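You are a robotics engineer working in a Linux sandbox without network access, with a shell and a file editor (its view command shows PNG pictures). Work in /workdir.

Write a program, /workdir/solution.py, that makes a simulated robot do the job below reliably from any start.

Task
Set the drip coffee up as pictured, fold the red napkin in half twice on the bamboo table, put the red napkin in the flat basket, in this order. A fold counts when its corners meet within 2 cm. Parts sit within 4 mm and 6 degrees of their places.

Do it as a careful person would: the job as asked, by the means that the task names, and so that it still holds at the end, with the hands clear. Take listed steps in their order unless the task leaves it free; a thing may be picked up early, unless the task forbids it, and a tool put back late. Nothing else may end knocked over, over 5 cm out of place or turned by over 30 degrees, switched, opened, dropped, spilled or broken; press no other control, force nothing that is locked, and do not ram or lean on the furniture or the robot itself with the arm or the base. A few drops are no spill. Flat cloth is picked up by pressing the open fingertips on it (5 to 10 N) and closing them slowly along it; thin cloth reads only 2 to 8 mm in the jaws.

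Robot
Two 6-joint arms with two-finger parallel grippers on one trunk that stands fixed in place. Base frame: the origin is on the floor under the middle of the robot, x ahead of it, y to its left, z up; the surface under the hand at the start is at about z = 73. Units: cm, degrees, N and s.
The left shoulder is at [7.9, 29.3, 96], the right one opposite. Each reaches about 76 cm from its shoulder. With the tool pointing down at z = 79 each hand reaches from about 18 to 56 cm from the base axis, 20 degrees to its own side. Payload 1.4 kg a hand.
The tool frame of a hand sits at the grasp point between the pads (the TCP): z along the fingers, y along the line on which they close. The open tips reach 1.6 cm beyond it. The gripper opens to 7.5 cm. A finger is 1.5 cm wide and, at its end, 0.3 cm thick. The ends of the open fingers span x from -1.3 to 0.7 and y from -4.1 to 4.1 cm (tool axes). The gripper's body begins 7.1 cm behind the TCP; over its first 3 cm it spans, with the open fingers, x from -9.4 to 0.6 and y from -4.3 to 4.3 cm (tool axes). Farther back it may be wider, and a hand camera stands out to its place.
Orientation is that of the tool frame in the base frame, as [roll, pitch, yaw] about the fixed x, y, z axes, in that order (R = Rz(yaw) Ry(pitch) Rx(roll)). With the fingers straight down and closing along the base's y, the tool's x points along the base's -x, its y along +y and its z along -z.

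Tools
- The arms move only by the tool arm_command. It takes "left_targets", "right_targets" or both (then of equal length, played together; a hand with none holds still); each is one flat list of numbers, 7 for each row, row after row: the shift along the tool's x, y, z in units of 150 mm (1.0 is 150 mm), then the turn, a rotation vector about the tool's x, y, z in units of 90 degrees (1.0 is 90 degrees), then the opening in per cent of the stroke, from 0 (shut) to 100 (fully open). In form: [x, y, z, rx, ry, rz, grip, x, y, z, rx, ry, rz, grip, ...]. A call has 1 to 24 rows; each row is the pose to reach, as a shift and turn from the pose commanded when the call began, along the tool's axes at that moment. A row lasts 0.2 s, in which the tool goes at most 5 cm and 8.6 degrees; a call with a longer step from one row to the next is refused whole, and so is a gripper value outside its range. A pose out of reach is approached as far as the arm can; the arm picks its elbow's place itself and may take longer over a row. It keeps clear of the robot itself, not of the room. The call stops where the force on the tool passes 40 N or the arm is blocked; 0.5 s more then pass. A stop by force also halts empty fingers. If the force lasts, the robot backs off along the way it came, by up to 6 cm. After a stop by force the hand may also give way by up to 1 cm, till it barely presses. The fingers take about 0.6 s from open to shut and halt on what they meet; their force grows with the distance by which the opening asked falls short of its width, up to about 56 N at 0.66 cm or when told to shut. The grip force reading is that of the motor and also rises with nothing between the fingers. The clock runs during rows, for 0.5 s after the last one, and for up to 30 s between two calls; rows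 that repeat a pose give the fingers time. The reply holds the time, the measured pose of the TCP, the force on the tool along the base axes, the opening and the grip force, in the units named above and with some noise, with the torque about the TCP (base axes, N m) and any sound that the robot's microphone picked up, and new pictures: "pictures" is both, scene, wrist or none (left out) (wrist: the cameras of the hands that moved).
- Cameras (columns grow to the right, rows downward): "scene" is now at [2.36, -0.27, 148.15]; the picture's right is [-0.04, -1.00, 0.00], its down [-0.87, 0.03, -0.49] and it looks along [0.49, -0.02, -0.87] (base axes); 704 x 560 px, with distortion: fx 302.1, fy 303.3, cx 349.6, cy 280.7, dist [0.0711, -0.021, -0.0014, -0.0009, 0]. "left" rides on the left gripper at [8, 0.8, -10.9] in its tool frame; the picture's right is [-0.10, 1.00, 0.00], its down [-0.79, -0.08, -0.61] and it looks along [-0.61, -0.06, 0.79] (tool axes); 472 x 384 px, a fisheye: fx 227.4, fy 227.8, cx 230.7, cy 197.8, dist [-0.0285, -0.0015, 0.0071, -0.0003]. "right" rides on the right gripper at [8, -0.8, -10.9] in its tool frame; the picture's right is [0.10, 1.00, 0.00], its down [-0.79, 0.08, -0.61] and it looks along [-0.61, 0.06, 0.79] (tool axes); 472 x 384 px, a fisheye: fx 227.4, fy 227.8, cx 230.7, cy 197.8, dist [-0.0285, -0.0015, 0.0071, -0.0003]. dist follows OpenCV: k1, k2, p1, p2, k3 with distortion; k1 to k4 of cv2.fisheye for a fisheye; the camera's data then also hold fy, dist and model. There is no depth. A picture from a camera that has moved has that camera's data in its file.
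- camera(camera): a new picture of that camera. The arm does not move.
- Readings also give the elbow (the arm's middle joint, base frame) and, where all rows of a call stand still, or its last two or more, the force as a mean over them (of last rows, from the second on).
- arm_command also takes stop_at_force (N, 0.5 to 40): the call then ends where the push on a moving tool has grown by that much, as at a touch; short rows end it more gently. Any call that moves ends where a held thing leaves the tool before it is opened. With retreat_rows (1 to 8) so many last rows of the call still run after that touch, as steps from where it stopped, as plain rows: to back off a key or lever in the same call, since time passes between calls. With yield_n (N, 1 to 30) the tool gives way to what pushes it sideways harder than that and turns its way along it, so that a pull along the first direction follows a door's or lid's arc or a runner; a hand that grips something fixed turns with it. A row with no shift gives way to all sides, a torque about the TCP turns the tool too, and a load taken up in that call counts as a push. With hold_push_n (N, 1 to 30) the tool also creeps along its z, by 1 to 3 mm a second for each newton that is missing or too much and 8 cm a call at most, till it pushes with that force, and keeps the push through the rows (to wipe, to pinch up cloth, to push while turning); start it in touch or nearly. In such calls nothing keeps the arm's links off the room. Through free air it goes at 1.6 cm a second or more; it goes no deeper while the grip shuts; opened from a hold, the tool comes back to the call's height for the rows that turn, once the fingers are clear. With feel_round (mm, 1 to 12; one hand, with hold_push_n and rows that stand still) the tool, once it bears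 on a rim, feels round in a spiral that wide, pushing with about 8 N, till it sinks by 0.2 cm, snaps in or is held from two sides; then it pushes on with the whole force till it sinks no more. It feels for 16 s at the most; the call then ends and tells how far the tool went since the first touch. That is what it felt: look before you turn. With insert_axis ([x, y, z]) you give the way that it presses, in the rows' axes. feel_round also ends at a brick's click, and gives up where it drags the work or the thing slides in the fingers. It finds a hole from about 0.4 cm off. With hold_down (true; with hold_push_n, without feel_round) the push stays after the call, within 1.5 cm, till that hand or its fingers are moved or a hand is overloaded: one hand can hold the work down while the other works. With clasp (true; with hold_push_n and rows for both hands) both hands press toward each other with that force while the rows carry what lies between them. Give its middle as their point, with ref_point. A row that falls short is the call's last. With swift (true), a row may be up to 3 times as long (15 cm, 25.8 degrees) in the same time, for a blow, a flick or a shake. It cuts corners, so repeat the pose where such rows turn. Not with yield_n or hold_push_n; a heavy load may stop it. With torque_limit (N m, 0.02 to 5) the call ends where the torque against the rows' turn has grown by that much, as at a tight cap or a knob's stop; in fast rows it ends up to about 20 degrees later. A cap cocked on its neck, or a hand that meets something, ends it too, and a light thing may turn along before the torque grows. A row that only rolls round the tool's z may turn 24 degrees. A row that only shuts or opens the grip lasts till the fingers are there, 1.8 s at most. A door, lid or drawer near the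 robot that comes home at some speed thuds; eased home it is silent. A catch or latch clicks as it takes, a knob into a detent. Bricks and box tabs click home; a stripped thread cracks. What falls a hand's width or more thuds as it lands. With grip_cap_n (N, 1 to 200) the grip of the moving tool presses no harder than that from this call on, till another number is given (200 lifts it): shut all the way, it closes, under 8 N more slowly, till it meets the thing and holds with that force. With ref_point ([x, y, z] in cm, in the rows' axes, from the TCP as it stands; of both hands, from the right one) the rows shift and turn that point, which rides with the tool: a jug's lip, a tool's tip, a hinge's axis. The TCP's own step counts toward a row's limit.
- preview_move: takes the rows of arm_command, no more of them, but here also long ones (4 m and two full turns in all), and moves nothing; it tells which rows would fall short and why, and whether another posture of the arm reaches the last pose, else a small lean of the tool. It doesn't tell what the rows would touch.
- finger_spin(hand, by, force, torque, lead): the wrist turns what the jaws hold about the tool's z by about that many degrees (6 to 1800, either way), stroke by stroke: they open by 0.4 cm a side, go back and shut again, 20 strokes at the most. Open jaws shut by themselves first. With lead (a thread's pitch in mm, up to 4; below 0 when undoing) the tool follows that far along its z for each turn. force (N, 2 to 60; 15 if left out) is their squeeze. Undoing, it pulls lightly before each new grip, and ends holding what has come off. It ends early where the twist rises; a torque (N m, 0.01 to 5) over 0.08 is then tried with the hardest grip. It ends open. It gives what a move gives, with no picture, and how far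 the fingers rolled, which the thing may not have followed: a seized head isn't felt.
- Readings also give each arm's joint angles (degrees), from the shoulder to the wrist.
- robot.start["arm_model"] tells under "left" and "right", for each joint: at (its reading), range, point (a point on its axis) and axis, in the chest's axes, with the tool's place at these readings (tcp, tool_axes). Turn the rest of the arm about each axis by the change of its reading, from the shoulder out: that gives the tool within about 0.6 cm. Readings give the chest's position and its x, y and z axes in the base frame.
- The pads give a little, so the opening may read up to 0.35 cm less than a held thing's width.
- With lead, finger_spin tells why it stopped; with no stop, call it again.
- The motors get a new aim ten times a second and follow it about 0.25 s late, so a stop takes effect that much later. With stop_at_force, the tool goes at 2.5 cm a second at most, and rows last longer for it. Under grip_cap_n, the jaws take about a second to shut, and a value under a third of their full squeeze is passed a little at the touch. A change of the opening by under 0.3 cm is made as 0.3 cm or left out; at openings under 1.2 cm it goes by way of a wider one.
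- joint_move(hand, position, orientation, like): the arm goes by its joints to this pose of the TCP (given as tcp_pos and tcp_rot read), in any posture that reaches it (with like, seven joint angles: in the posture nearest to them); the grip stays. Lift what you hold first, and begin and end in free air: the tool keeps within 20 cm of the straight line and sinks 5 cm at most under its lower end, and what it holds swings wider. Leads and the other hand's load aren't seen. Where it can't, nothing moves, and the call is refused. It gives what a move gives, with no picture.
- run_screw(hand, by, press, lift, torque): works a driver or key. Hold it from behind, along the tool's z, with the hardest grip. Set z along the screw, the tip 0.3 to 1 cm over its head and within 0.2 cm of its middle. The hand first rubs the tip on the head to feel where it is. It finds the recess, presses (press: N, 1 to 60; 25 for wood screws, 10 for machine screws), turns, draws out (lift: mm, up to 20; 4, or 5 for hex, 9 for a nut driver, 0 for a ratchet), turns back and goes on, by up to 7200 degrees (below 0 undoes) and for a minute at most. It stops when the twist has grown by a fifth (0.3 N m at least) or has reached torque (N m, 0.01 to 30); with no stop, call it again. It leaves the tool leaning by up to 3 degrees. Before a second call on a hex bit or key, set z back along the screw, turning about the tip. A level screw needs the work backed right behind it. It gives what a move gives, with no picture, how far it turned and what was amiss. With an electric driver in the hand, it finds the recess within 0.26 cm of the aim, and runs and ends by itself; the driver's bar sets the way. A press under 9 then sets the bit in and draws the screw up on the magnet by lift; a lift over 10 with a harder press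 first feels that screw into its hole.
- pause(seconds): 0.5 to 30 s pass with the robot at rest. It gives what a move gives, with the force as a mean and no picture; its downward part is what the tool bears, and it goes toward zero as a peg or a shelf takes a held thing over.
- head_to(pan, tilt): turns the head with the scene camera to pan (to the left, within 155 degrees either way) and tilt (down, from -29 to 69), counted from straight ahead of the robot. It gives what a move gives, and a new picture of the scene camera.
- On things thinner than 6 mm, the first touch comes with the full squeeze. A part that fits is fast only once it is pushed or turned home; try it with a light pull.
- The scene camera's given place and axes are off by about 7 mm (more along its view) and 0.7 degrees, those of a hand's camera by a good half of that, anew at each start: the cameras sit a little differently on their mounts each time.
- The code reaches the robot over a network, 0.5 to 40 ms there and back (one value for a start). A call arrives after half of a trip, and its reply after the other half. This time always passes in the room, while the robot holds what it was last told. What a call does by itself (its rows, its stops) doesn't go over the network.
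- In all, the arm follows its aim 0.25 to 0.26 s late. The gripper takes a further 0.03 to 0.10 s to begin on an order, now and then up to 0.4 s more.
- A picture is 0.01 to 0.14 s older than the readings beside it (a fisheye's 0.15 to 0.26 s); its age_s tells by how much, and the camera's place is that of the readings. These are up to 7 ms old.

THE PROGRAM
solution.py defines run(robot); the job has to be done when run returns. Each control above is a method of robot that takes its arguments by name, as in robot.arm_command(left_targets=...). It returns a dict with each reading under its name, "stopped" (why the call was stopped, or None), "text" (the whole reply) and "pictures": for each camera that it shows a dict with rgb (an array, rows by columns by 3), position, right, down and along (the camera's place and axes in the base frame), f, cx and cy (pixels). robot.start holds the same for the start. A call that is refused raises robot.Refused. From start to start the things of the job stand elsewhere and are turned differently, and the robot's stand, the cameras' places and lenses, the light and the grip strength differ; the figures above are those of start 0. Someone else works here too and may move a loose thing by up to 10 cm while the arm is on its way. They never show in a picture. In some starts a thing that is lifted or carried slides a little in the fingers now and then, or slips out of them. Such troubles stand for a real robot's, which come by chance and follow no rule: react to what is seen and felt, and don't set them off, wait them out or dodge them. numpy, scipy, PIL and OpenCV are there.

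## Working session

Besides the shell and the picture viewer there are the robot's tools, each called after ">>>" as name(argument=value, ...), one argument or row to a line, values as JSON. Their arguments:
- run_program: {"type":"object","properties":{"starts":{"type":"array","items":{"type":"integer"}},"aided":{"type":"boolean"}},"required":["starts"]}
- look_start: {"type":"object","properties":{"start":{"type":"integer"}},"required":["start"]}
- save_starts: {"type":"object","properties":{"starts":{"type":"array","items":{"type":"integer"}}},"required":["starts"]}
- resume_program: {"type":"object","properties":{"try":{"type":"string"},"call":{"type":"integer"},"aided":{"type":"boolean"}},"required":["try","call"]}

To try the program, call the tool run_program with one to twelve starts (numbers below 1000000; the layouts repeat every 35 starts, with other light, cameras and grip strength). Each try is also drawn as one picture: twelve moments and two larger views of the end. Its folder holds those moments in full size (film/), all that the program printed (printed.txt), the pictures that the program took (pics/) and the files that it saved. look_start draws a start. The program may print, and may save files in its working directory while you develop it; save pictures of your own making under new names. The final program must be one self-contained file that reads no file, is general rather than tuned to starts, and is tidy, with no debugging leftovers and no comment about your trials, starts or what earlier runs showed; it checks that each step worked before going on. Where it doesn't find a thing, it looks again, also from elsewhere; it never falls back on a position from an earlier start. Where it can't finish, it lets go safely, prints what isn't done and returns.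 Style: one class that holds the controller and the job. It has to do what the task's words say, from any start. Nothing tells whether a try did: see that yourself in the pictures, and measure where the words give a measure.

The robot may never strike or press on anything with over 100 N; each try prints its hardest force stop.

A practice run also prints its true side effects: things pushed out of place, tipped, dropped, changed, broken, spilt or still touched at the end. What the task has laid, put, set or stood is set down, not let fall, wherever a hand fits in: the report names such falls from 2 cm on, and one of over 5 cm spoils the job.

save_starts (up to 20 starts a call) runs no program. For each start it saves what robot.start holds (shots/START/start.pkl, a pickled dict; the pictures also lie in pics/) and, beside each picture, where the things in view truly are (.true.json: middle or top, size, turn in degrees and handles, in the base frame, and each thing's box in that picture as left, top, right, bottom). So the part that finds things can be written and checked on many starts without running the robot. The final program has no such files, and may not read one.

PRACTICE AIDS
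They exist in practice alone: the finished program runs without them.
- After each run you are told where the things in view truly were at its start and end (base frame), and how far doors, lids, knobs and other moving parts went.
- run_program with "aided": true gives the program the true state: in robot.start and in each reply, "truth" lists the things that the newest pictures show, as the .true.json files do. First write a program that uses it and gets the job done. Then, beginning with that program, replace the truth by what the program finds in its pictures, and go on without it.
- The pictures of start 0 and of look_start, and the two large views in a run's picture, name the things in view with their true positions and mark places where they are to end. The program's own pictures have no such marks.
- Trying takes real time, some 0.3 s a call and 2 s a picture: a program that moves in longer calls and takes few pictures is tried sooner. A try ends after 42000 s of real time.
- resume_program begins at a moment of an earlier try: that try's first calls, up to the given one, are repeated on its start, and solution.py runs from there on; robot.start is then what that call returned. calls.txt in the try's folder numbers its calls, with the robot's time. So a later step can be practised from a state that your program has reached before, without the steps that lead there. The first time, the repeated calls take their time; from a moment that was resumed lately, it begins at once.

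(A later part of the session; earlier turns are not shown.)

>>> run_program(
  starts=[770,772,773,776,777,778,779,783,786,792,796,799],
  aided=true,
)

```text
start 770: the program ran to its end; ended at 708 s after 309 calls; force stops 0; side effects: none; picture: runs/038_start770/film.png
truly, at the start (base frame, cm): coffee server middle [54.8, -5.6, 73.9], turned -92.0 degrees; small tumbler middle [38.6, 1.0, 76.9], turned -78.0 degrees; phin cup middle [31.9, -9.8, 76.0], turned -90.0 degrees; phin press middle [29.8, 2.7, 75.0], turned -75.0 degrees; phin lid middle [42.6, -7.6, 74.5], turned -97.0 degrees; milk pot middle [32.0, -17.5, 75.3], turned -90.0 degrees; small tea cup middle [42.6, -16.0, 75.1], turned -94.0 degrees; red napkin middle [46.7, 19.9, 73.0], its own corners [[30.3, 34.9, 73.1], [31.8, 4.6, 73.1], [62.1, 5.6, 73.1], [60.6, 35.8, 73.1]], 100% lying open; bamboo table top [60.0, 36.5, 73.0], turned -90.0 degrees; guest basket top [43.6, -31.3, 73.4], turned -91.0 degrees; flat basket middle [43.6, -31.3, 74.2], turned -91.0 degrees
truly, at the end (base frame, cm): coffee server middle [54.8, -5.6, 73.9], turned -92.0 degrees; small tumbler middle [55.1, -1.9, 78.1], turned -93.0 degrees; phin cup middle [55.1, -1.8, 84.5], turned -130.0 degrees; phin lid middle [55.3, -1.7, 88.4], turned -101.0 degrees; milk pot middle [58.2, -10.6, 76.5], turned -96.0 degrees; small tea cup middle [51.0, -10.3, 76.3], turned -111.0 degrees; red napkin middle [42.7, -28.5, 74.4], its own corners [[36.4, -16.5, 73.1], [53.1, -27.1, 73.8], [52.5, -29.4, 73.6], [34.8, -16.6, 73.1]], 33% lying open; bamboo table top [60.0, 36.5, 73.0], turned -90.0 degrees; guest basket top [43.6, -31.3, 73.4], turned -91.0 degrees; flat basket middle [43.6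, -31.3, 74.2], turned -91.0 degrees

start 772: the program ran to its end; ended at 547 s after 235 calls; force stops 0; side effects: none; picture: runs/038_start772/film.png
truly, at the start (base frame, cm): coffee server middle [61.3, -5.0, 73.9], turned -93.0 degrees; small tumbler middle [43.8, 0.7, 76.9], turned -10.0 degrees; phin cup middle [38.0, -8.7, 76.0], turned -90.0 degrees; phin press middle [35.6, 1.7, 75.0], turned 104.0 degrees; phin lid middle [46.1, -8.8, 74.5], turned -90.0 degrees; milk pot middle [36.4, -16.2, 75.3], turned -86.0 degrees; small tea cup middle [43.9, -16.3, 75.1], turned -89.0 degrees; red napkin middle [46.4, 21.7, 73.0], its own corners [[31.4, 38.1, 73.1], [30.1, 7.9, 73.1], [60.4, 6.0, 73.1], [61.7, 36.2, 73.1]], 100% lying open; bamboo table top [65.0, 36.5, 73.0], turned -90.0 degrees; guest basket top [45.3, -32.7, 73.4], turned -99.0 degrees; flat basket middle [45.3, -32.7, 74.2], turned -99.0 degrees
truly, at the end (base frame, cm): coffee server middle [61.3, -5.0, 73.9], turned -93.0 degrees; small tumbler middle [61.6, -1.4, 78.1], turned -22.0 degrees; phin cup middle [61.6, -1.5, 84.5], turned -48.0 degrees; phin lid middle [61.7, -1.5, 88.4], turned -75.0 degrees; milk pot middle [64.6, -10.0, 76.5], turned -72.0 degrees; small tea cup middle [57.4, -9.5, 76.3], turned -77.0 degrees; red napkin middle [49.4, -26.8, 74.7], its own corners [[54.5, -13.3, 73.1], [55.2, -30.5, 73.5], [55.1, -31.1, 73.5], [55.1, -14.7, 73.1]], 26% lying open; bamboo table top [65.0, 36.5, 73.0], turned -90.0 degrees; guest basket top [45.3, -32.7, 73.4], turned -99.0 degrees; flat basket middle [45.3, -32.7, 74.2], turned -99.0 degrees

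start 773: the program ran to its end; ended at 584 s after 259 calls; force stops 0; side effects: none; picture: runs/038_start773/film.png
truly, at the start (base frame, cm): coffee server middle [61.6, -13.7, 73.9], turned -80.0 degrees; small tumbler middle [47.4, -5.9, 76.9], turned -63.0 degrees; phin cup middle [37.1, -13.2, 76.0], turned -85.0 degrees; phin press middle [37.7, -2.8, 75.0], turned -145.0 degrees; phin lid middle [47.8, -14.0, 74.5], turned -90.0 degrees; milk pot middle [37.3, -21.9, 75.3], turned -95.0 degrees; small tea cup middle [46.6, -21.5, 75.1], turned -89.0 degrees; red napkin middle [50.1, 17.5, 73.0], its own corners [[33.8, 32.6, 73.1], [35.1, 2.3, 73.1], [65.4, 3.1, 73.1], [64.1, 33.3, 73.1]], 100% lying open; bamboo table top [65.0, 31.5, 73.0], turned -90.0 degrees; guest basket top [54.0, -37.5, 73.4], turned -92.0 degrees; flat basket middle [54.0, -37.5, 74.2], turned -92.0 degrees
truly, at the end (base frame, cm): coffee server middle [61.6, -13.7, 73.9], turned -80.0 degrees; small tumbler middle [61.1, -10.0, 78.1], turned -74.0 degrees; phin cup middle [61.2, -10.0, 84.5], turned -114.0 degrees; phin lid middle [61.2, -10.0, 88.4], turned -91.0 degrees; milk pot middle [66.0, -17.9, 76.5], turned -68.0 degrees; small tea cup middle [58.9, -19.1, 76.3], turned -59.0 degrees; red napkin middle [51.7, -34.1, 74.5], its own corners [[43.8, -21.4, 73.1], [62.9, -34.5, 73.5], [62.4, -35.5, 73.6], [42.4, -22.0, 73.2]], 35% lying open; bamboo table top [65.0, 31.5, 73.0], turned -90.0 degrees; guest basket top [54.0, -37.5, 73.4], turned -92.0 degrees; flat basket middle [54.0, -37.5, 74.2], turned -92.0 degrees

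start 776: the program ran to its end; ended at 484 s after 213 calls; force stops 0; side effects: none; picture: runs/038_start776/film.png
truly, at the start (base frame, cm): coffee server middle [56.1, -22.8, 73.9], turned -94.0 degrees; small tumbler middle [38.5, -13.8, 76.9], turned -152.0 degrees; phin cup middle [31.0, -23.6, 76.0], turned -172.0 degrees; phin press middle [29.7, -13.2, 75.0], turned -174.0 degrees; phin lid middle [42.5, -23.4, 74.5], turned -86.0 degrees; milk pot middle [33.9, -31.6, 75.3], turned -95.0 degrees; small tea cup middle [42.5, -32.3, 75.1], turned -91.0 degrees; red napkin middle [45.2, 7.6, 73.0], its own corners [[29.3, 23.1, 73.1], [29.8, -7.2, 73.1], [60.2, -7.2, 73.1], [59.6, 23.0, 73.1]], 100% lying open; bamboo table top [60.0, 21.5, 73.0], turned -90.0 degrees; guest basket top [42.6, -47.3, 73.4], turned -85.0 degrees; flat basket middle [42.6, -47.3, 74.2], turned -85.0 degrees
truly, at the end (base frame, cm): coffee server middle [56.1, -22.8, 73.9], turned -94.0 degrees; small tumbler middle [56.5, -19.2, 78.1], turned -167.0 degrees; phin cup middle [56.5, -19.2, 84.5], turned 136.0 degrees; phin lid middle [56.4, -19.3, 88.4], turned -86.0 degrees; milk pot middle [59.4, -27.9, 76.5], turned 20.0 degrees; small tea cup middle [52.2, -27.4, 76.3], turned -50.0 degrees; red napkin middle [43.1, -47.4, 75.0], its own corners [[50.7, -45.5, 73.5], [50.4, -45.3, 73.9], [49.9, -45.5, 74.0], [42.7, -33.0, 73.1]], 26% lying open; bamboo table top [60.0, 21.5, 73.0], turned -90.0 degrees; flat basket middle [42.6, -47.3, 74.2], turned -85.0 degrees; teal t-shirt middle [51.6, 50.6, 73.2], its own corners (two of the hem, then the upper outer ends) [[29.7, 32.3, 73.2], [27.3, 65.5, 73.2], [61.3, 76.6, 73.3], [64.8, 26.2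, 73.3]], the middle of its top edge [71.8, 52.0, 73.2], 100% lying open

start 777: the program ran to its end; ended at 569 s after 245 calls; force stops 0; side effects: none; picture: runs/038_start777/film.png
truly, at the start (base frame, cm): coffee server middle [51.9, -24.5, 73.9], turned -72.0 degrees; small tumbler middle [37.8, -15.2, 76.9], turned -92.0 degrees; phin cup middle [28.8, -23.8, 76.0], turned -84.0 degrees; phin press middle [27.2, -12.2, 75.0], turned -81.0 degrees; phin lid middle [37.8, -23.9, 74.5], turned -89.0 degrees; milk pot middle [26.5, -32.3, 75.3], turned -83.0 degrees; small tea cup middle [36.4, -32.7, 75.1], turned -111.0 degrees; red napkin middle [37.5, 6.6, 73.0], its own corners [[22.8, 23.2, 73.1], [21.0, -7.0, 73.1], [51.3, -9.3, 73.1], [53.0, 20.9, 73.1]], 100% lying open; bamboo table top [55.0, 21.5, 73.0], turned -90.0 degrees; guest basket top [35.7, -47.6, 73.4], turned -91.0 degrees; flat basket middle [35.7, -47.6, 74.2], turned -91.0 degrees
truly, at the end (base frame, cm): coffee server middle [52.0, -24.5, 73.9], turned -72.0 degrees; small tumbler middle [50.9, -20.8, 78.1], turned -113.0 degrees; phin cup middle [50.9, -20.9, 84.5], turned -138.0 degrees; phin lid middle [51.0, -20.9, 88.4], turned -88.0 degrees; milk pot middle [56.9, -27.8, 76.5], turned -24.0 degrees; small tea cup middle [50.0, -30.1, 76.3], turned -6.0 degrees; red napkin middle [35.7, -45.8, 74.6], its own corners [[42.8, -44.0, 73.5], [43.8, -43.1, 73.5], [43.8, -43.3, 73.6], [35.8, -32.4, 73.1]], 27% lying open; bamboo table top [55.0, 21.5, 73.0], turned -90.0 degrees; guest basket top [35.7, -47.6, 73.4], turned -91.0 degrees; flat basket middle [35.7, -47.6, 74.2], turned -91.0 degrees; teal t-shirt middle [46.6, 50.5, 73.2],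 its own corners (two of the hem, then the upper outer ends) [[24.7, 32.3, 73.2], [22.3, 65.5, 73.2], [56.3, 76.5, 73.3], [59.8, 26.2, 73.3]], the middle of its top edge [66.8, 52.0, 73.2], 100% lying open

start 778: the program ran to its end; ended at 729 s after 315 calls; force stops 0; side effects: none; picture: runs/038_start778/film.png
truly, at the start (base frame, cm): coffee server middle [50.9, -15.8, 73.9], turned -81.0 degrees; small tumbler middle [37.6, -4.3, 76.9], turned -104.0 degrees; phin cup middle [27.2, -17.8, 76.0], turned -86.0 degrees; phin press middle [29.3, -6.8, 75.0], turned 15.0 degrees; phin lid middle [38.2, -12.6, 74.5], turned -86.0 degrees; milk pot middle [21.5, -28.7, 75.3], turned -62.0 degrees; small tea cup middle [36.0, -21.8, 75.1], turned -105.0 degrees; red napkin middle [42.7, 15.6, 73.0], its own corners [[26.1, 30.3, 73.1], [28.0, 0.1, 73.1], [58.4, 1.5, 73.1], [56.4, 31.7, 73.1]], 100% lying open; bamboo table top [55.0, 31.5, 73.0], turned -90.0 degrees; guest basket top [37.7, -37.7, 73.4], turned -93.0 degrees; flat basket middle [37.7, -37.7, 74.2], turned -93.0 degrees
truly, at the end (base frame, cm): coffee server middle [50.9, -15.8, 73.9], turned -81.0 degrees; small tumbler middle [50.5, -12.1, 78.1], turned -121.0 degrees; phin cup middle [50.5, -12.1, 84.5], turned -123.0 degrees; phin lid middle [50.5, -12.2, 88.4], turned -90.0 degrees; milk pot middle [55.4, -20.0, 76.5], turned -115.0 degrees; small tea cup middle [48.3, -21.2, 76.3], turned -98.0 degrees; red napkin middle [38.3, -32.0, 74.3], its own corners [[31.3, -19.5, 73.1], [47.4, -34.6, 73.4], [47.3, -33.0, 73.6], [30.2, -19.2, 73.1]], 34% lying open; bamboo table top [55.0, 31.5, 73.0], turned -90.0 degrees; guest basket top [37.7, -37.7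, 73.4], turned -93.0 degrees; flat basket middle [37.7, -37.7, 74.2], turned -93.0 degrees; teal t-shirt middle [46.6, 60.5, 73.2], its own corners (two of the hem, then the upper outer ends) [[24.7, 42.3, 73.2], [22.3, 75.5, 73.2], [56.3, 86.5, 73.3], [59.8, 36.2, 73.3]], the middle of its top edge [66.8, 62.0, 73.2], 100% lying open

start 779: the program ran to its end; ended at 510 s after 223 calls; force stops 0; side effects: none; picture: runs/038_start779/film.png
truly, at the start (base frame, cm): coffee server middle [64.5, -24.0, 73.9], turned -90.0 degrees; small tumbler middle [50.0, -13.8, 76.9], turned -97.0 degrees; phin cup middle [43.4, -23.8, 76.0], turned -170.0 degrees; phin press middle [40.1, -12.7, 75.0], turned -91.0 degrees; phin lid middle [52.5, -22.0, 74.5], turned -80.0 degrees; milk pot middle [40.1, -34.0, 75.3], turned -90.0 degrees; small tea cup middle [51.0, -32.2, 75.1], turned -83.0 degrees; red napkin middle [53.2, 6.3, 73.0], its own corners [[39.0, 23.4, 73.1], [36.3, -6.7, 73.1], [66.5, -10.1, 73.1], [69.2, 20.0, 73.1]], 100% lying open; bamboo table top [70.0, 21.5, 73.0], turned -90.0 degrees; guest basket top [54.0, -48.4, 73.4], turned -94.0 degrees; flat basket middle [54.0, -48.4, 74.2], turned -94.0 degrees
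truly, at the end (base frame, cm): coffee server middle [64.5, -24.0, 73.9], turned -90.0 degrees; small tumbler middle [64.6, -20.3, 78.1], turned -108.0 degrees; phin cup middle [64.6, -20.3, 84.5], turned -172.0 degrees; phin lid middle [64.6, -20.4, 88.4], turned -81.0 degrees; milk pot middle [68.2, -28.8, 76.5], turned -41.0 degrees; small tea cup middle [60.9, -28.9, 76.3], turned -48.0 degrees; red napkin middle [55.6, -42.2, 74.9], its own corners [[57.3, -29.8, 73.1], [61.7, -36.7, 74.4], [62.4, -45.2, 73.9], [62.4, -32.0, 74.3]], 29% lying open; bamboo table top [70.0, 21.5, 73.0], turned -90.0 degrees; guest basket top [54.0, -48.4, 73.4], turned -94.0 degrees; flat basket middle [54.0, -48.4, 74.2], turned -94.0 degrees

start 783: the program ran to its end; ended at 505 s after 215 calls; force stops 0; side effects: none; picture: runs/038_start783/film.png
truly, at the start (base frame, cm): coffee server middle [58.0, -4.6, 73.9], turned -87.0 degrees; small tumbler middle [45.4, 7.3, 76.9], turned -88.0 degrees; phin cup middle [35.3, -3.7, 76.0], turned -54.0 degrees; phin press middle [37.1, 6.1, 75.0], turned -14.0 degrees; phin lid middle [45.4, -2.5, 74.5], turned -7.0 degrees; milk pot middle [35.6, -14.9, 75.3], turned -109.0 degrees; small tea cup middle [45.6, -11.2, 75.1], turned -87.0 degrees; red napkin middle [50.1, 25.9, 73.0], its own corners [[34.6, 41.8, 73.1], [34.3, 11.5, 73.1], [64.7, 10.7, 73.1], [64.9, 40.9, 73.1]], 100% lying open; bamboo table top [65.0, 41.5, 73.0], turned -90.0 degrees; guest basket top [49.9, -29.1, 73.4], turned -90.0 degrees; flat basket middle [49.9, -29.1, 74.2], turned -90.0 degrees
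truly, at the end (base frame, cm): coffee server middle [58.0, -4.6, 73.9], turned -87.0 degrees; small tumbler middle [57.9, -0.8, 78.1], turned -102.0 degrees; phin cup middle [57.9, -0.9, 84.5], turned -67.0 degrees; phin lid middle [58.0, -0.9, 88.4], turned 2.0 degrees; milk pot middle [62.0, -9.3, 76.5], turned -77.0 degrees; small tea cup middle [54.7, -9.6, 76.3], turned -79.0 degrees; red napkin middle [48.8, -28.7, 75.0], its own corners [[56.0, -26.9, 73.5], [57.8, -28.9, 73.6], [55.5, -26.3, 74.5], [48.3, -14.0, 73.1]], 27% lying open; bamboo table top [65.0, 41.5, 73.0], turned -90.0 degrees; guest basket top [49.9, -29.1, 73.4], turned -90.0 degrees; flat basket middle [49.9, -29.1, 74.2], turned -90.0 degrees

start 786: the program ran to its end; ended at 515 s after 227 calls; force stops 0; side effects: none; picture: runs/038_start786/film.png
truly, at the start (base frame, cm): coffee server middle [65.5, -25.1, 73.9], turned -95.0 degrees; small tumbler middle [51.8, -15.2, 76.9], turned -100.0 degrees; phin cup middle [40.6, -23.3, 76.0], turned -71.0 degrees; phin press middle [42.4, -13.0, 75.0], turned -108.0 degrees; phin lid middle [52.6, -23.5, 74.5], turned -93.0 degrees; milk pot middle [42.4, -32.9, 75.3], turned -93.0 degrees; small tea cup middle [50.4, -31.3, 75.1], turned -96.0 degrees; red napkin middle [55.5, 7.2, 73.0], its own corners [[40.9, 23.9, 73.1], [38.9, -6.2, 73.1], [69.1, -8.9, 73.1], [71.2, 21.3, 73.1]], 100% lying open; bamboo table top [70.0, 21.5, 73.0], turned -90.0 degrees; guest basket top [54.5, -48.0, 73.4], turned -83.0 degrees; flat basket middle [54.5, -48.0, 74.2], turned -83.0 degrees
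truly, at the end (base frame, cm): coffee server middle [65.5, -25.1, 73.9], turned -95.0 degrees; small tumbler middle [65.9, -21.3, 78.1], turned -110.0 degrees; phin cup middle [65.9, -21.3, 84.5], turned -74.0 degrees; phin lid middle [65.9, -21.2, 88.4], turned -92.0 degrees; milk pot middle [68.7, -30.2, 76.5], turned -58.0 degrees; small tea cup middle [61.4, -29.6, 76.3], turned -64.0 degrees; red napkin middle [54.6, -43.0, 74.8], its own corners [[53.5, -28.7, 73.1], [62.2, -41.0, 74.2], [64.0, -47.3, 73.5], [52.9, -29.1, 73.2]], 31% lying open; bamboo table top [70.0, 21.5, 73.0], turned -90.0 degrees; guest basket top [54.5, -48.0, 73.4], turned -83.0 degrees; flat basket middle [54.5, -48.0, 74.2], turned -83.0 degrees

start 792: the program ran to its end; ended at 612 s after 270 calls; force stops 0; side effects: none; picture: runs/038_start792/film.png
truly, at the start (base frame, cm): coffee server middle [64.7, -8.4, 73.9], turned -95.0 degrees; small tumbler middle [49.0, -0.7, 76.9], turned -92.0 degrees; phin cup middle [42.0, -8.9, 76.0], turned -92.0 degrees; phin press middle [39.4, -0.3, 75.0], turned -89.0 degrees; phin lid middle [52.8, -9.0, 74.5], turned -90.0 degrees; milk pot middle [44.6, -17.4, 75.3], turned 103.0 degrees; small tea cup middle [51.6, -16.6, 75.1], turned -86.0 degrees; red napkin middle [58.0, 21.3, 73.0], its own corners [[44.0, 38.6, 73.1], [40.9, 8.5, 73.1], [71.1, 4.8, 73.1], [74.1, 34.9, 73.1]], 100% lying open; bamboo table top [70.0, 36.5, 73.0], turned -90.0 degrees; guest basket top [53.6, -33.2, 73.4], turned -92.0 degrees; flat basket middle [53.6, -33.2, 74.2], turned -92.0 degrees
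truly, at the end (base frame, cm): coffee server middle [64.7, -8.4, 73.9], turned -95.0 degrees; small tumbler middle [65.1, -4.6, 78.1], turned -94.0 degrees; phin cup middle [65.1, -4.6, 84.5], turned -82.0 degrees; phin lid middle [65.1, -4.5, 88.4], turned -80.0 degrees; milk pot middle [67.8, -13.6, 76.5], turned 120.0 degrees; small tea cup middle [60.7, -12.9, 76.3], turned -75.0 degrees; red napkin middle [56.1, -23.7, 75.0], its own corners [[56.2, -10.0, 73.2], [62.5, -20.7, 73.1], [63.2, -29.9, 73.5], [55.4, -12.8, 73.0]], 27% lying open; bamboo table top [70.0, 36.5, 73.0], turned -90.0 degrees; guest basket top [53.6, -33.2, 73.4], turned -92.0 degrees; flat basket middle [53.6, -33.2, 74.2], turned -92.0 degrees

start 796: the program ran to its end; ended at 557 s after 247 calls; force stops 0; side effects: none; picture: runs/038_start796/film.png
truly, at the start (base frame, cm): coffee server middle [55.0, -18.4, 73.9], turned -89.0 degrees; small tumbler middle [39.3, -9.7, 76.9], turned -95.0 degrees; phin cup middle [33.0, -18.7, 76.0], turned -90.0 degrees; phin press middle [30.8, -8.3, 75.0], turned -68.0 degrees; phin lid middle [42.7, -18.6, 74.5], turned -80.0 degrees; milk pot middle [28.8, -34.7, 75.3], turned 38.0 degrees; small tea cup middle [34.2, -26.8, 75.1], turned -85.0 degrees; red napkin middle [41.1, 11.3, 73.0], its own corners [[25.7, 27.3, 73.1], [25.2, -2.9, 73.1], [55.5, -4.1, 73.1], [56.1, 26.2, 73.1]], 100% lying open; bamboo table top [60.0, 26.5, 73.0], turned -90.0 degrees; guest basket top [44.1, -43.2, 73.4], turned -88.0 degrees; flat basket middle [44.1, -43.2, 74.2], turned -88.0 degrees
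truly, at the end (base frame, cm): coffee server middle [55.0, -18.4, 73.9], turned -89.0 degrees; small tumbler middle [55.0, -14.7, 78.1], turned -110.0 degrees; phin cup middle [55.0, -14.6, 84.5], turned -138.0 degrees; phin lid middle [55.0, -14.5, 88.4], turned -76.0 degrees; milk pot middle [58.6, -23.1, 76.5], turned 169.0 degrees; small tea cup middle [51.5, -23.4, 76.3], turned -85.0 degrees; red napkin middle [43.3, -40.1, 74.8], its own corners [[37.2, -26.1, 74.4], [50.8, -39.1, 73.5], [48.1, -40.0, 73.9], [35.6, -27.3, 73.3]], 30% lying open; bamboo table top [60.0, 26.5, 73.0], turned -90.0 degrees; guest basket top [44.1, -43.2, 73.4], turned -88.0 degrees; flat basket middle [44.1, -43.2, 74.2], turned -88.0 degrees; teal t-shirt middle [51.6, 55.5, 73.2], its own corners (two of the hem, then the upper outer ends) [[29.7, 37.3, 73.2], [27.3, 70.5, 73.2], [61.3, 81.5, 73.3], [64.8, 31.2, 73.3]], the middle of its top edge [71.8, 57.0, 73.2], 100% lying open

start 799: the program ran to its end; ended at 632 s after 267 calls; force stops 0; side effects: none; picture: runs/038_start799/film.png
truly, at the start (base frame, cm): coffee server middle [50.4, -17.5, 73.9], turned -91.0 degrees; small tumbler middle [37.0, -8.9, 76.9], turned -79.0 degrees; phin cup middle [27.6, -19.5, 76.0], turned -87.0 degrees; phin press middle [24.9, -7.3, 75.0], turned 63.0 degrees; phin lid middle [38.1, -17.9, 74.5], turned -103.0 degrees; milk pot middle [26.9, -27.5, 75.3], turned -82.0 degrees; small tea cup middle [34.8, -28.2, 75.1], turned -81.0 degrees; red napkin middle [37.6, 13.0, 73.0], its own corners [[21.8, 28.6, 73.1], [22.1, -1.7, 73.1], [52.5, -1.9, 73.1], [52.1, 28.3, 73.1]], 100% lying open; bamboo table top [55.0, 26.5, 73.0], turned -90.0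 degrees; guest basket top [39.2, -43.3, 73.4], turned -89.0 degrees; flat basket middle [39.2, -43.3, 74.2], turned -89.0 degrees; coffee leaflet middle [72.6, -16.8, 86.3], turned -80.0 degrees
truly, at the end (base frame, cm): coffee server middle [50.4, -17.5, 73.9], turned -91.0 degrees; small tumbler middle [50.6, -13.8, 78.1], turned -93.0 degrees; phin cup middle [50.7, -13.8, 84.5], turned -126.0 degrees; phin lid middle [50.7, -13.7, 88.4], turned -100.0 degrees; milk pot middle [53.9, -22.3, 76.5], turned 179.0 degrees; small tea cup middle [46.7, -22.3, 76.3], turned -94.0 degrees; red napkin middle [38.1, -42.9, 74.8], its own corners [[44.9, -46.0, 73.5], [46.5, -39.0, 74.3], [47.6, -41.7, 73.9], [37.9, -29.7, 73.1]], 28% lying open; bamboo table top [55.0, 26.5, 73.0], turned -90.0 degrees; guest basket top [39.2, -43.3, 73.4], turned -89.0 degrees; flat basket middle [39.2, -43.3, 74.2], turned -89.0 degrees; teal t-shirt middle [46.6, 55.5, 73.2], its own corners (two of the hem, then the upper outer ends) [[24.7, 37.3, 73.2], [22.3, 70.5, 73.2], [56.3, 81.5, 73.3], [59.8, 31.2, 73.3]], the middle of its top edge [66.8, 57.0, 73.2], 100% lying open
```

```bash
cd /workdir/tmp; python3 sm.py 038
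```

```text
770 {} ['the fingers did not catch the napkin', 'Done.'] 
   F1 #157 a  9 0-3  0.3,-1.2, 0.1 | 1-2  0.9,-1.6, 0.3 
   F2 #203 a 20 0-3  0.6,-0.0, 0.1 | 1-2  0.5, 1.0, 0.0 | 2-3  1.1, 0.2, 0.2 MAX 2.0 xy 2.0
   opn#198 a 19 0-3  0.5, 0.0, 0.0 | 1-2  1.8, 0.7,-2.3 | 2-3 -0.3, 0.2, 2.3 MAX 3.0 xy 2.0
   smo#201 a 20 0-3  0.6,-0.0, 0.1 | 1-2  0.5, 1.0, 0.0 | 2-3  1.1, 0.2, 0.2 MAX 2.0 xy 2.0
   pin#220 a 76 0-3  0.5,-1.5, 0.0 | 1-2  2.4,-0.0, 0.2 | 2-3 -8.0,-20.3, 0.5 MAX 21.8 xy 21.8
   END#222 a 76 0-3  0.5,-1.5, 0.0 | 1-2  2.4,-0.0, 0.2 | 2-3 -8.0,-20.3, 0.5 MAX 21.8 xy 21.8
772 {'inset3': 4.5} ['the napkin does not lie in the basket', 'Not done: putting the napkin in the basket'] 
   F1 #110 a 10 0-3  0.1,-1.5, 0.1 | 1-2  1.1,-1.4, 0.2 
   opn#137 a 24 0-3  0.7, 0.1, 0.0 | 1-2  1.0, 0.2,-0.6 | 2-3 -0.4,-0.0, 0.7 MAX 1.4 xy 1.2
   smo#140 a 27 0-3  2.1,-0.8, 0.0 | 1-2  0.3, 0.6,-0.3 | 2-3  2.7,-1.8, 0.3 MAX 3.2 xy 3.2
   F2 #142 a 27 0-3  2.1,-0.8, 0.0 | 1-2  0.3, 0.6,-0.3 | 2-3  2.7,-1.8, 0.3 MAX 3.2 xy 3.2
   pin#159 a 22 0-3 -0.0, 1.5, 0.0 | 1-2  0.3, 0.5, 0.0 | 2-3 -6.2,-15.2, 0.4 MAX 17.8 xy 17.8
   END#161 a 22 0-3 -0.0, 1.5, 0.0 | 1-2  0.3, 0.5, 0.0 | 2-3 -6.2,-15.2, 0.4 MAX 17.8 xy 17.8
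773 {'deep3': 7.2, 'iron': 0} ['the fingers did not catch the napkin', 'the napkin does not lie in the basket', 'Not done: putting the napkin in the basket'] 
   F1 #120 a  9 0-3  0.4,-0.8, 0.4 | 1-2  1.0,-1.3, 0.3 
   F2 #166 a 15 0-3  0.5,-0.0, 0.1 | 1-2  0.6, 1.5,-0.4 | 2-3  0.8,-0.2, 0.5 MAX 1.9 xy 1.9
   opn#161 a 13 0-3  0.5,-0.0, 0.1 | 1-2  0.7, 1.7,-0.9 | 2-3  0.6,-0.6, 1.0 MAX 2.0 xy 1.8
   smo#164 a 15 0-3  0.5,-0.0, 0.1 | 1-2  0.6, 1.5,-0.4 | 2-3  0.8,-0.2, 0.5 MAX 1.9 xy 1.9
   pin#173 a 15 0-3  0.6, 0.2, 0.0 | 1-2 -0.0, 2.2,-0.1 | 2-3  1.7,-1.6, 0.1 MAX 2.4 xy 2.4
   END#180 a 80 0-3  0.8,-1.3,-0.1 | 1-2  1.1,-0.3,-0.1 | 2-3 -9.7,-22.1, 0.4 MAX 24.1 xy 24.1
776 {'gap3': 6.5, 'deep3': 9.5, 'iron': 0} ['Done.'] 
   F1 #109 a 11 0-3  0.9,-1.9, 0.6 | 1-2  1.2,-1.1, 0.4 
   opn#136 a 14 0-3  0.8,-0.3, 0.0 | 1-2  1.0, 0.7,-0.2 | 2-3 -0.4,-1.2, 0.5 MAX 1.6 xy 1.5
   smo#139 a 15 0-3  0.8,-0.2, 0.0 | 1-2  0.8,-0.0,-0.1 | 2-3 -0.1,-0.5, 0.2 MAX 1.0 xy 0.9
   F2 #141 a 15 0-3  0.8,-0.2, 0.0 | 1-2  0.8,-0.0,-0.1 | 2-3 -0.1,-0.5, 0.2 MAX 1.0 xy 0.9
   pin#148 a  9 0-3  1.3,-1.3, 0.0 | 1-2  0.7, 0.2,-0.2 | 2-3  0.4,-1.8, 0.5 MAX 2.0 xy 2.0
   END#155 a 21 0-3  2.9,-14.5, 0.4 | 1-2  0.5, 0.0,-0.1 | 2-3  2.2,-14.3, 0.9 MAX 14.8 xy 14.8
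777 {} ['the tumbler has been moved', 'Done.'] 
   F1 #139 a 13 0-3 -0.4,-0.6, 0.1 | 1-2  0.9,-1.0, 0.5 
   opn#166 a 30 0-3 -0.2,-0.4, 0.1 | 1-2  5.9, 1.8,-3.9 | 2-3 -5.2,-1.6, 3.9 MAX 7.3 xy 6.2
   smo#169 a 31 0-3 -0.2,-0.3, 0.1 | 1-2 -0.7, 1.8, 0.0 | 2-3  1.7,-1.4, 0.0 MAX 2.2 xy 2.2
   F2 #171 a 31 0-3 -0.2,-0.3, 0.1 | 1-2 -0.7, 1.8, 0.0 | 2-3  1.7,-1.4, 0.0 MAX 2.2 xy 2.2
   pin#185 a 20 0-3  2.7,-13.3, 0.4 | 1-2  0.1, 0.2,-0.1 | 2-3  3.9,-13.0, 0.5 MAX 13.6 xy 13.5
   END#187 a 20 0-3  2.7,-13.3, 0.4 | 1-2  0.1, 0.2,-0.1 | 2-3  3.9,-13.0, 0.5 MAX 13.6 xy 13.5
778 {'inset3': 4.5} ['the lid does not go into its place', 'the napkin does not lie in the basket', 'Not done: putting the napkin in the basket'] 
   F1 #189 a  8 0-3 -0.1,-1.1, 0.2 | 1-2  0.8,-1.8, 0.2 
   opn#216 a 12 0-3  0.0,-0.3, 0.0 | 1-2  0.9,-2.8, 2.1 | 2-3 -1.3, 0.7, 1.6 MAX 4.3 xy 3.0
   smo#219 a 14 0-3  0.1,-0.2, 0.0 | 1-2  2.3,-2.4, 1.5 | 2-3 -0.6, 1.0, 0.0 MAX 3.7 xy 3.3
   F2 #221 a 14 0-3  0.1,-0.2, 0.0 | 1-2  2.3,-2.4, 1.5 | 2-3 -0.6, 1.0, 0.0 MAX 3.7 xy 3.3
   pin#238 a 76 0-3 -0.0,-1.1, 0.0 | 1-2 -1.5,-0.5,-0.2 | 2-3 -9.2,-20.0, 0.5 MAX 23.1 xy 23.1
   END#240 a 76 0-3 -0.0,-1.1, 0.0 | 1-2 -1.5,-0.5,-0.2 | 2-3 -9.2,-20.0, 0.5 MAX 23.1 xy 23.1
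779 {'deep3': 7.2, 'iron': 0} ['the napkin does not lie in the basket', 'Not done: putting the napkin in the basket'] 
   F1 #115 a  9 0-3  0.1,-0.8, 0.9 | 1-2  1.0,-1.4, 0.3 
   opn#142 a 14 0-3  0.7,-0.1, 0.0 | 1-2  1.4, 0.9,-0.5 | 2-3 -0.6,-0.7, 0.7 MAX 1.7 xy 1.6
   smo#145 a 16 0-3  0.8, 0.1, 0.0 | 1-2  0.1, 0.9,-1.0 | 2-3  0.9,-0.6, 1.2 MAX 1.6 xy 1.0
   F2 #147 a 16 0-3  0.8, 0.1, 0.0 | 1-2  0.1, 0.9,-1.0 | 2-3  0.9,-0.6, 1.2 MAX 1.6 xy 1.0
   pin#157 a 11 0-3  0.7, 0.2, 0.0 | 1-2 -0.6, 2.1,-0.7 | 2-3  1.5,-1.5, 0.8 MAX 2.3 xy 2.2
   END#164 a 24 0-3 -3.7, 4.1,-1.2 | 1-2  2.9, 8.0, 0.5 | 2-3 -5.5,-12.0,-0.4 MAX 16.2 xy 16.2
783 {'gap3': 6.5, 'deep3': 9.5, 'iron': 0} ['Done.'] 
   F1 #105 a  9 0-3 -0.2,-0.8, 0.1 | 1-2  0.6,-2.4, 0.5 
   opn#132 a 20 0-3 -0.1, 0.3, 0.2 | 1-2  4.4,-3.2,-1.2 | 2-3 -2.4, 0.6, 1.2 MAX 5.6 xy 5.4
   smo#135 a 21 0-3 -0.1, 0.3, 0.1 | 1-2  2.8,-1.6,-1.2 | 2-3 -0.6,-0.2, 1.2 MAX 3.5 xy 3.2
   F2 #137 a 21 0-3 -0.1, 0.3, 0.1 | 1-2  2.8,-1.6,-1.2 | 2-3 -0.6,-0.2, 1.2 MAX 3.5 xy 3.2
   pin#147 a 17 0-3  0.9,-2.1, 0.0 | 1-2  2.5,-2.0, 0.4 | 2-3  0.1,-2.1, 1.1 MAX 5.1 xy 4.9
   END#154 a 23 0-3  2.1,-14.9, 0.4 | 1-2  1.1,-3.3,-0.9 | 2-3  1.8,-14.1, 1.4 MAX 17.7 xy 17.7
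786 {} ['the napkin does not lie in the basket', 'Not done: putting the napkin in the basket'] 
   F1 #104 a 12 0-3  1.0,-1.9, 0.6 | 1-2  1.6,-0.3, 0.4 
   opn#131 a 16 0-3  1.3,-0.5, 0.0 | 1-2  1.0, 2.2,-0.1 | 2-3  0.3,-1.4, 0.6 MAX 2.4 xy 2.4
   smo#134 a 17 0-3  1.3,-0.4, 0.0 | 1-2 -1.1, 3.5, 0.6 | 2-3  2.4,-2.6, 0.0 MAX 3.7 xy 3.7
   F2 #136 a 17 0-3  1.3,-0.4, 0.0 | 1-2 -1.1, 3.5, 0.6 | 2-3  2.4,-2.6, 0.0 MAX 3.7 xy 3.7
   pin#153 a 51 0-3  0.7,-0.2,-0.1 | 1-2  3.7, 5.4, 0.7 | 2-3 -7.0,-20.1, 0.3 MAX 21.4 xy 21.4
   END#155 a 51 0-3  0.7,-0.2,-0.1 | 1-2  3.7, 5.4, 0.7 | 2-3 -7.0,-20.1, 0.3 MAX 21.4 xy 21.4
792 {'inset3': 4.5} ['the napkin does not lie in the basket', 'Not done: putting the napkin in the basket'] 
   F1 #151 a  9 0-3  0.1,-1.3, 0.2 | 1-2  1.1,-2.1, 0.2 
   opn#178 a 11 0-3 -0.2, 0.0, 0.1 | 1-2  2.9,-1.4,-0.9 | 2-3 -1.9, 1.1, 0.9 MAX 3.3 xy 3.2
   smo#181 a 13 0-3 -0.1, 0.0, 0.1 | 1-2  3.2,-1.6,-0.4 | 2-3 -1.6, 1.3, 0.6 MAX 3.6 xy 3.6
   F2 #183 a 13 0-3 -0.1, 0.0, 0.1 | 1-2  3.2,-1.6,-0.4 | 2-3 -1.6, 1.3, 0.6 MAX 3.6 xy 3.6
   pin#200 a 46 0-3  2.6, 1.4, 0.2 | 1-2  6.2, 6.9,-0.4 | 2-3 -7.0,-17.4, 0.5 MAX 21.1 xy 21.1
   END#202 a 46 0-3  2.6, 1.4, 0.2 | 1-2  6.2, 6.9,-0.4 | 2-3 -7.0,-17.4, 0.5 MAX 21.1 xy 21.1
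796 {'deep3': 7.2, 'iron': 0} ['the phin slipped out of the fingers', 'the phin has been moved', 'the phin slipped out of the fingers', 'the napkin does not lie in the basket', 'Not done: putting the napkin in the basket'] 
   F1 #128 a  7 0-3 -0.5,-0.1, 1.1 | 1-2  2.2,-0.5, 1.9 
   opn#155 a 16 0-3  0.1, 0.4, 1.0 | 1-2  3.2, 0.4,-0.8 | 2-3 -2.1,-0.0, 0.8 MAX 3.4 xy 3.3
   smo#158 a 18 0-3  0.4, 0.6, 0.4 | 1-2  2.6,-0.1,-0.7 | 2-3 -0.5, 0.5, 0.7 MAX 2.7 xy 2.6
   F2 #160 a 18 0-3  0.4, 0.6, 0.4 | 1-2  2.6,-0.1,-0.7 | 2-3 -0.5, 0.5, 0.7 MAX 2.7 xy 2.6
   pin#167 a 21 0-3  0.5, 0.6, 0.5 | 1-2  3.2,-0.0,-0.8 | 2-3 -1.7,-0.8, 0.8 MAX 3.3 xy 3.2
   END#174 a 72 0-3  1.6,-1.2, 1.1 | 1-2  1.7,-2.3,-0.4 | 2-3 -8.3,-15.8, 0.6 MAX 19.2 xy 19.2
799 {'gap3': 6.5, 'deep3': 9.5, 'iron': 0} ['the phin slipped out of the fingers', 'the press is not between the fingers', 'Done.'] 
   F1 #145 a  7 0-3 -0.7,-3.2, 0.1 | 1-2  2.2, 0.3, 0.4 
   opn#172 a 15 0-3  0.0,-3.3, 0.0 | 1-2  2.7, 1.9,-1.8 | 2-3 -2.8, 0.3, 2.2 MAX 5.5 xy 5.4
   smo#175 a 17 0-3  0.1,-3.4, 0.0 | 1-2 -1.5, 1.4, 0.0 | 2-3  0.9, 1.3, 0.7 MAX 6.1 xy 6.1
   F2 #177 a 17 0-3  0.1,-3.4, 0.0 | 1-2 -1.5, 1.4, 0.0 | 2-3  0.9, 1.3, 0.7 MAX 6.1 xy 6.1
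   pin#187 a  2 0-3  0.2,-3.1,-0.1 | 1-2 -1.7, 2.6,-0.4 | 2-3  2.5,-0.9, 1.0 MAX 4.9 xy 4.8
   END#194 a 12 0-3  3.5,-17.4, 0.4 | 1-2 -0.5, 2.9, 0.4 | 2-3  7.0,-13.7, 0.8 MAX 17.7 xy 17.7
```

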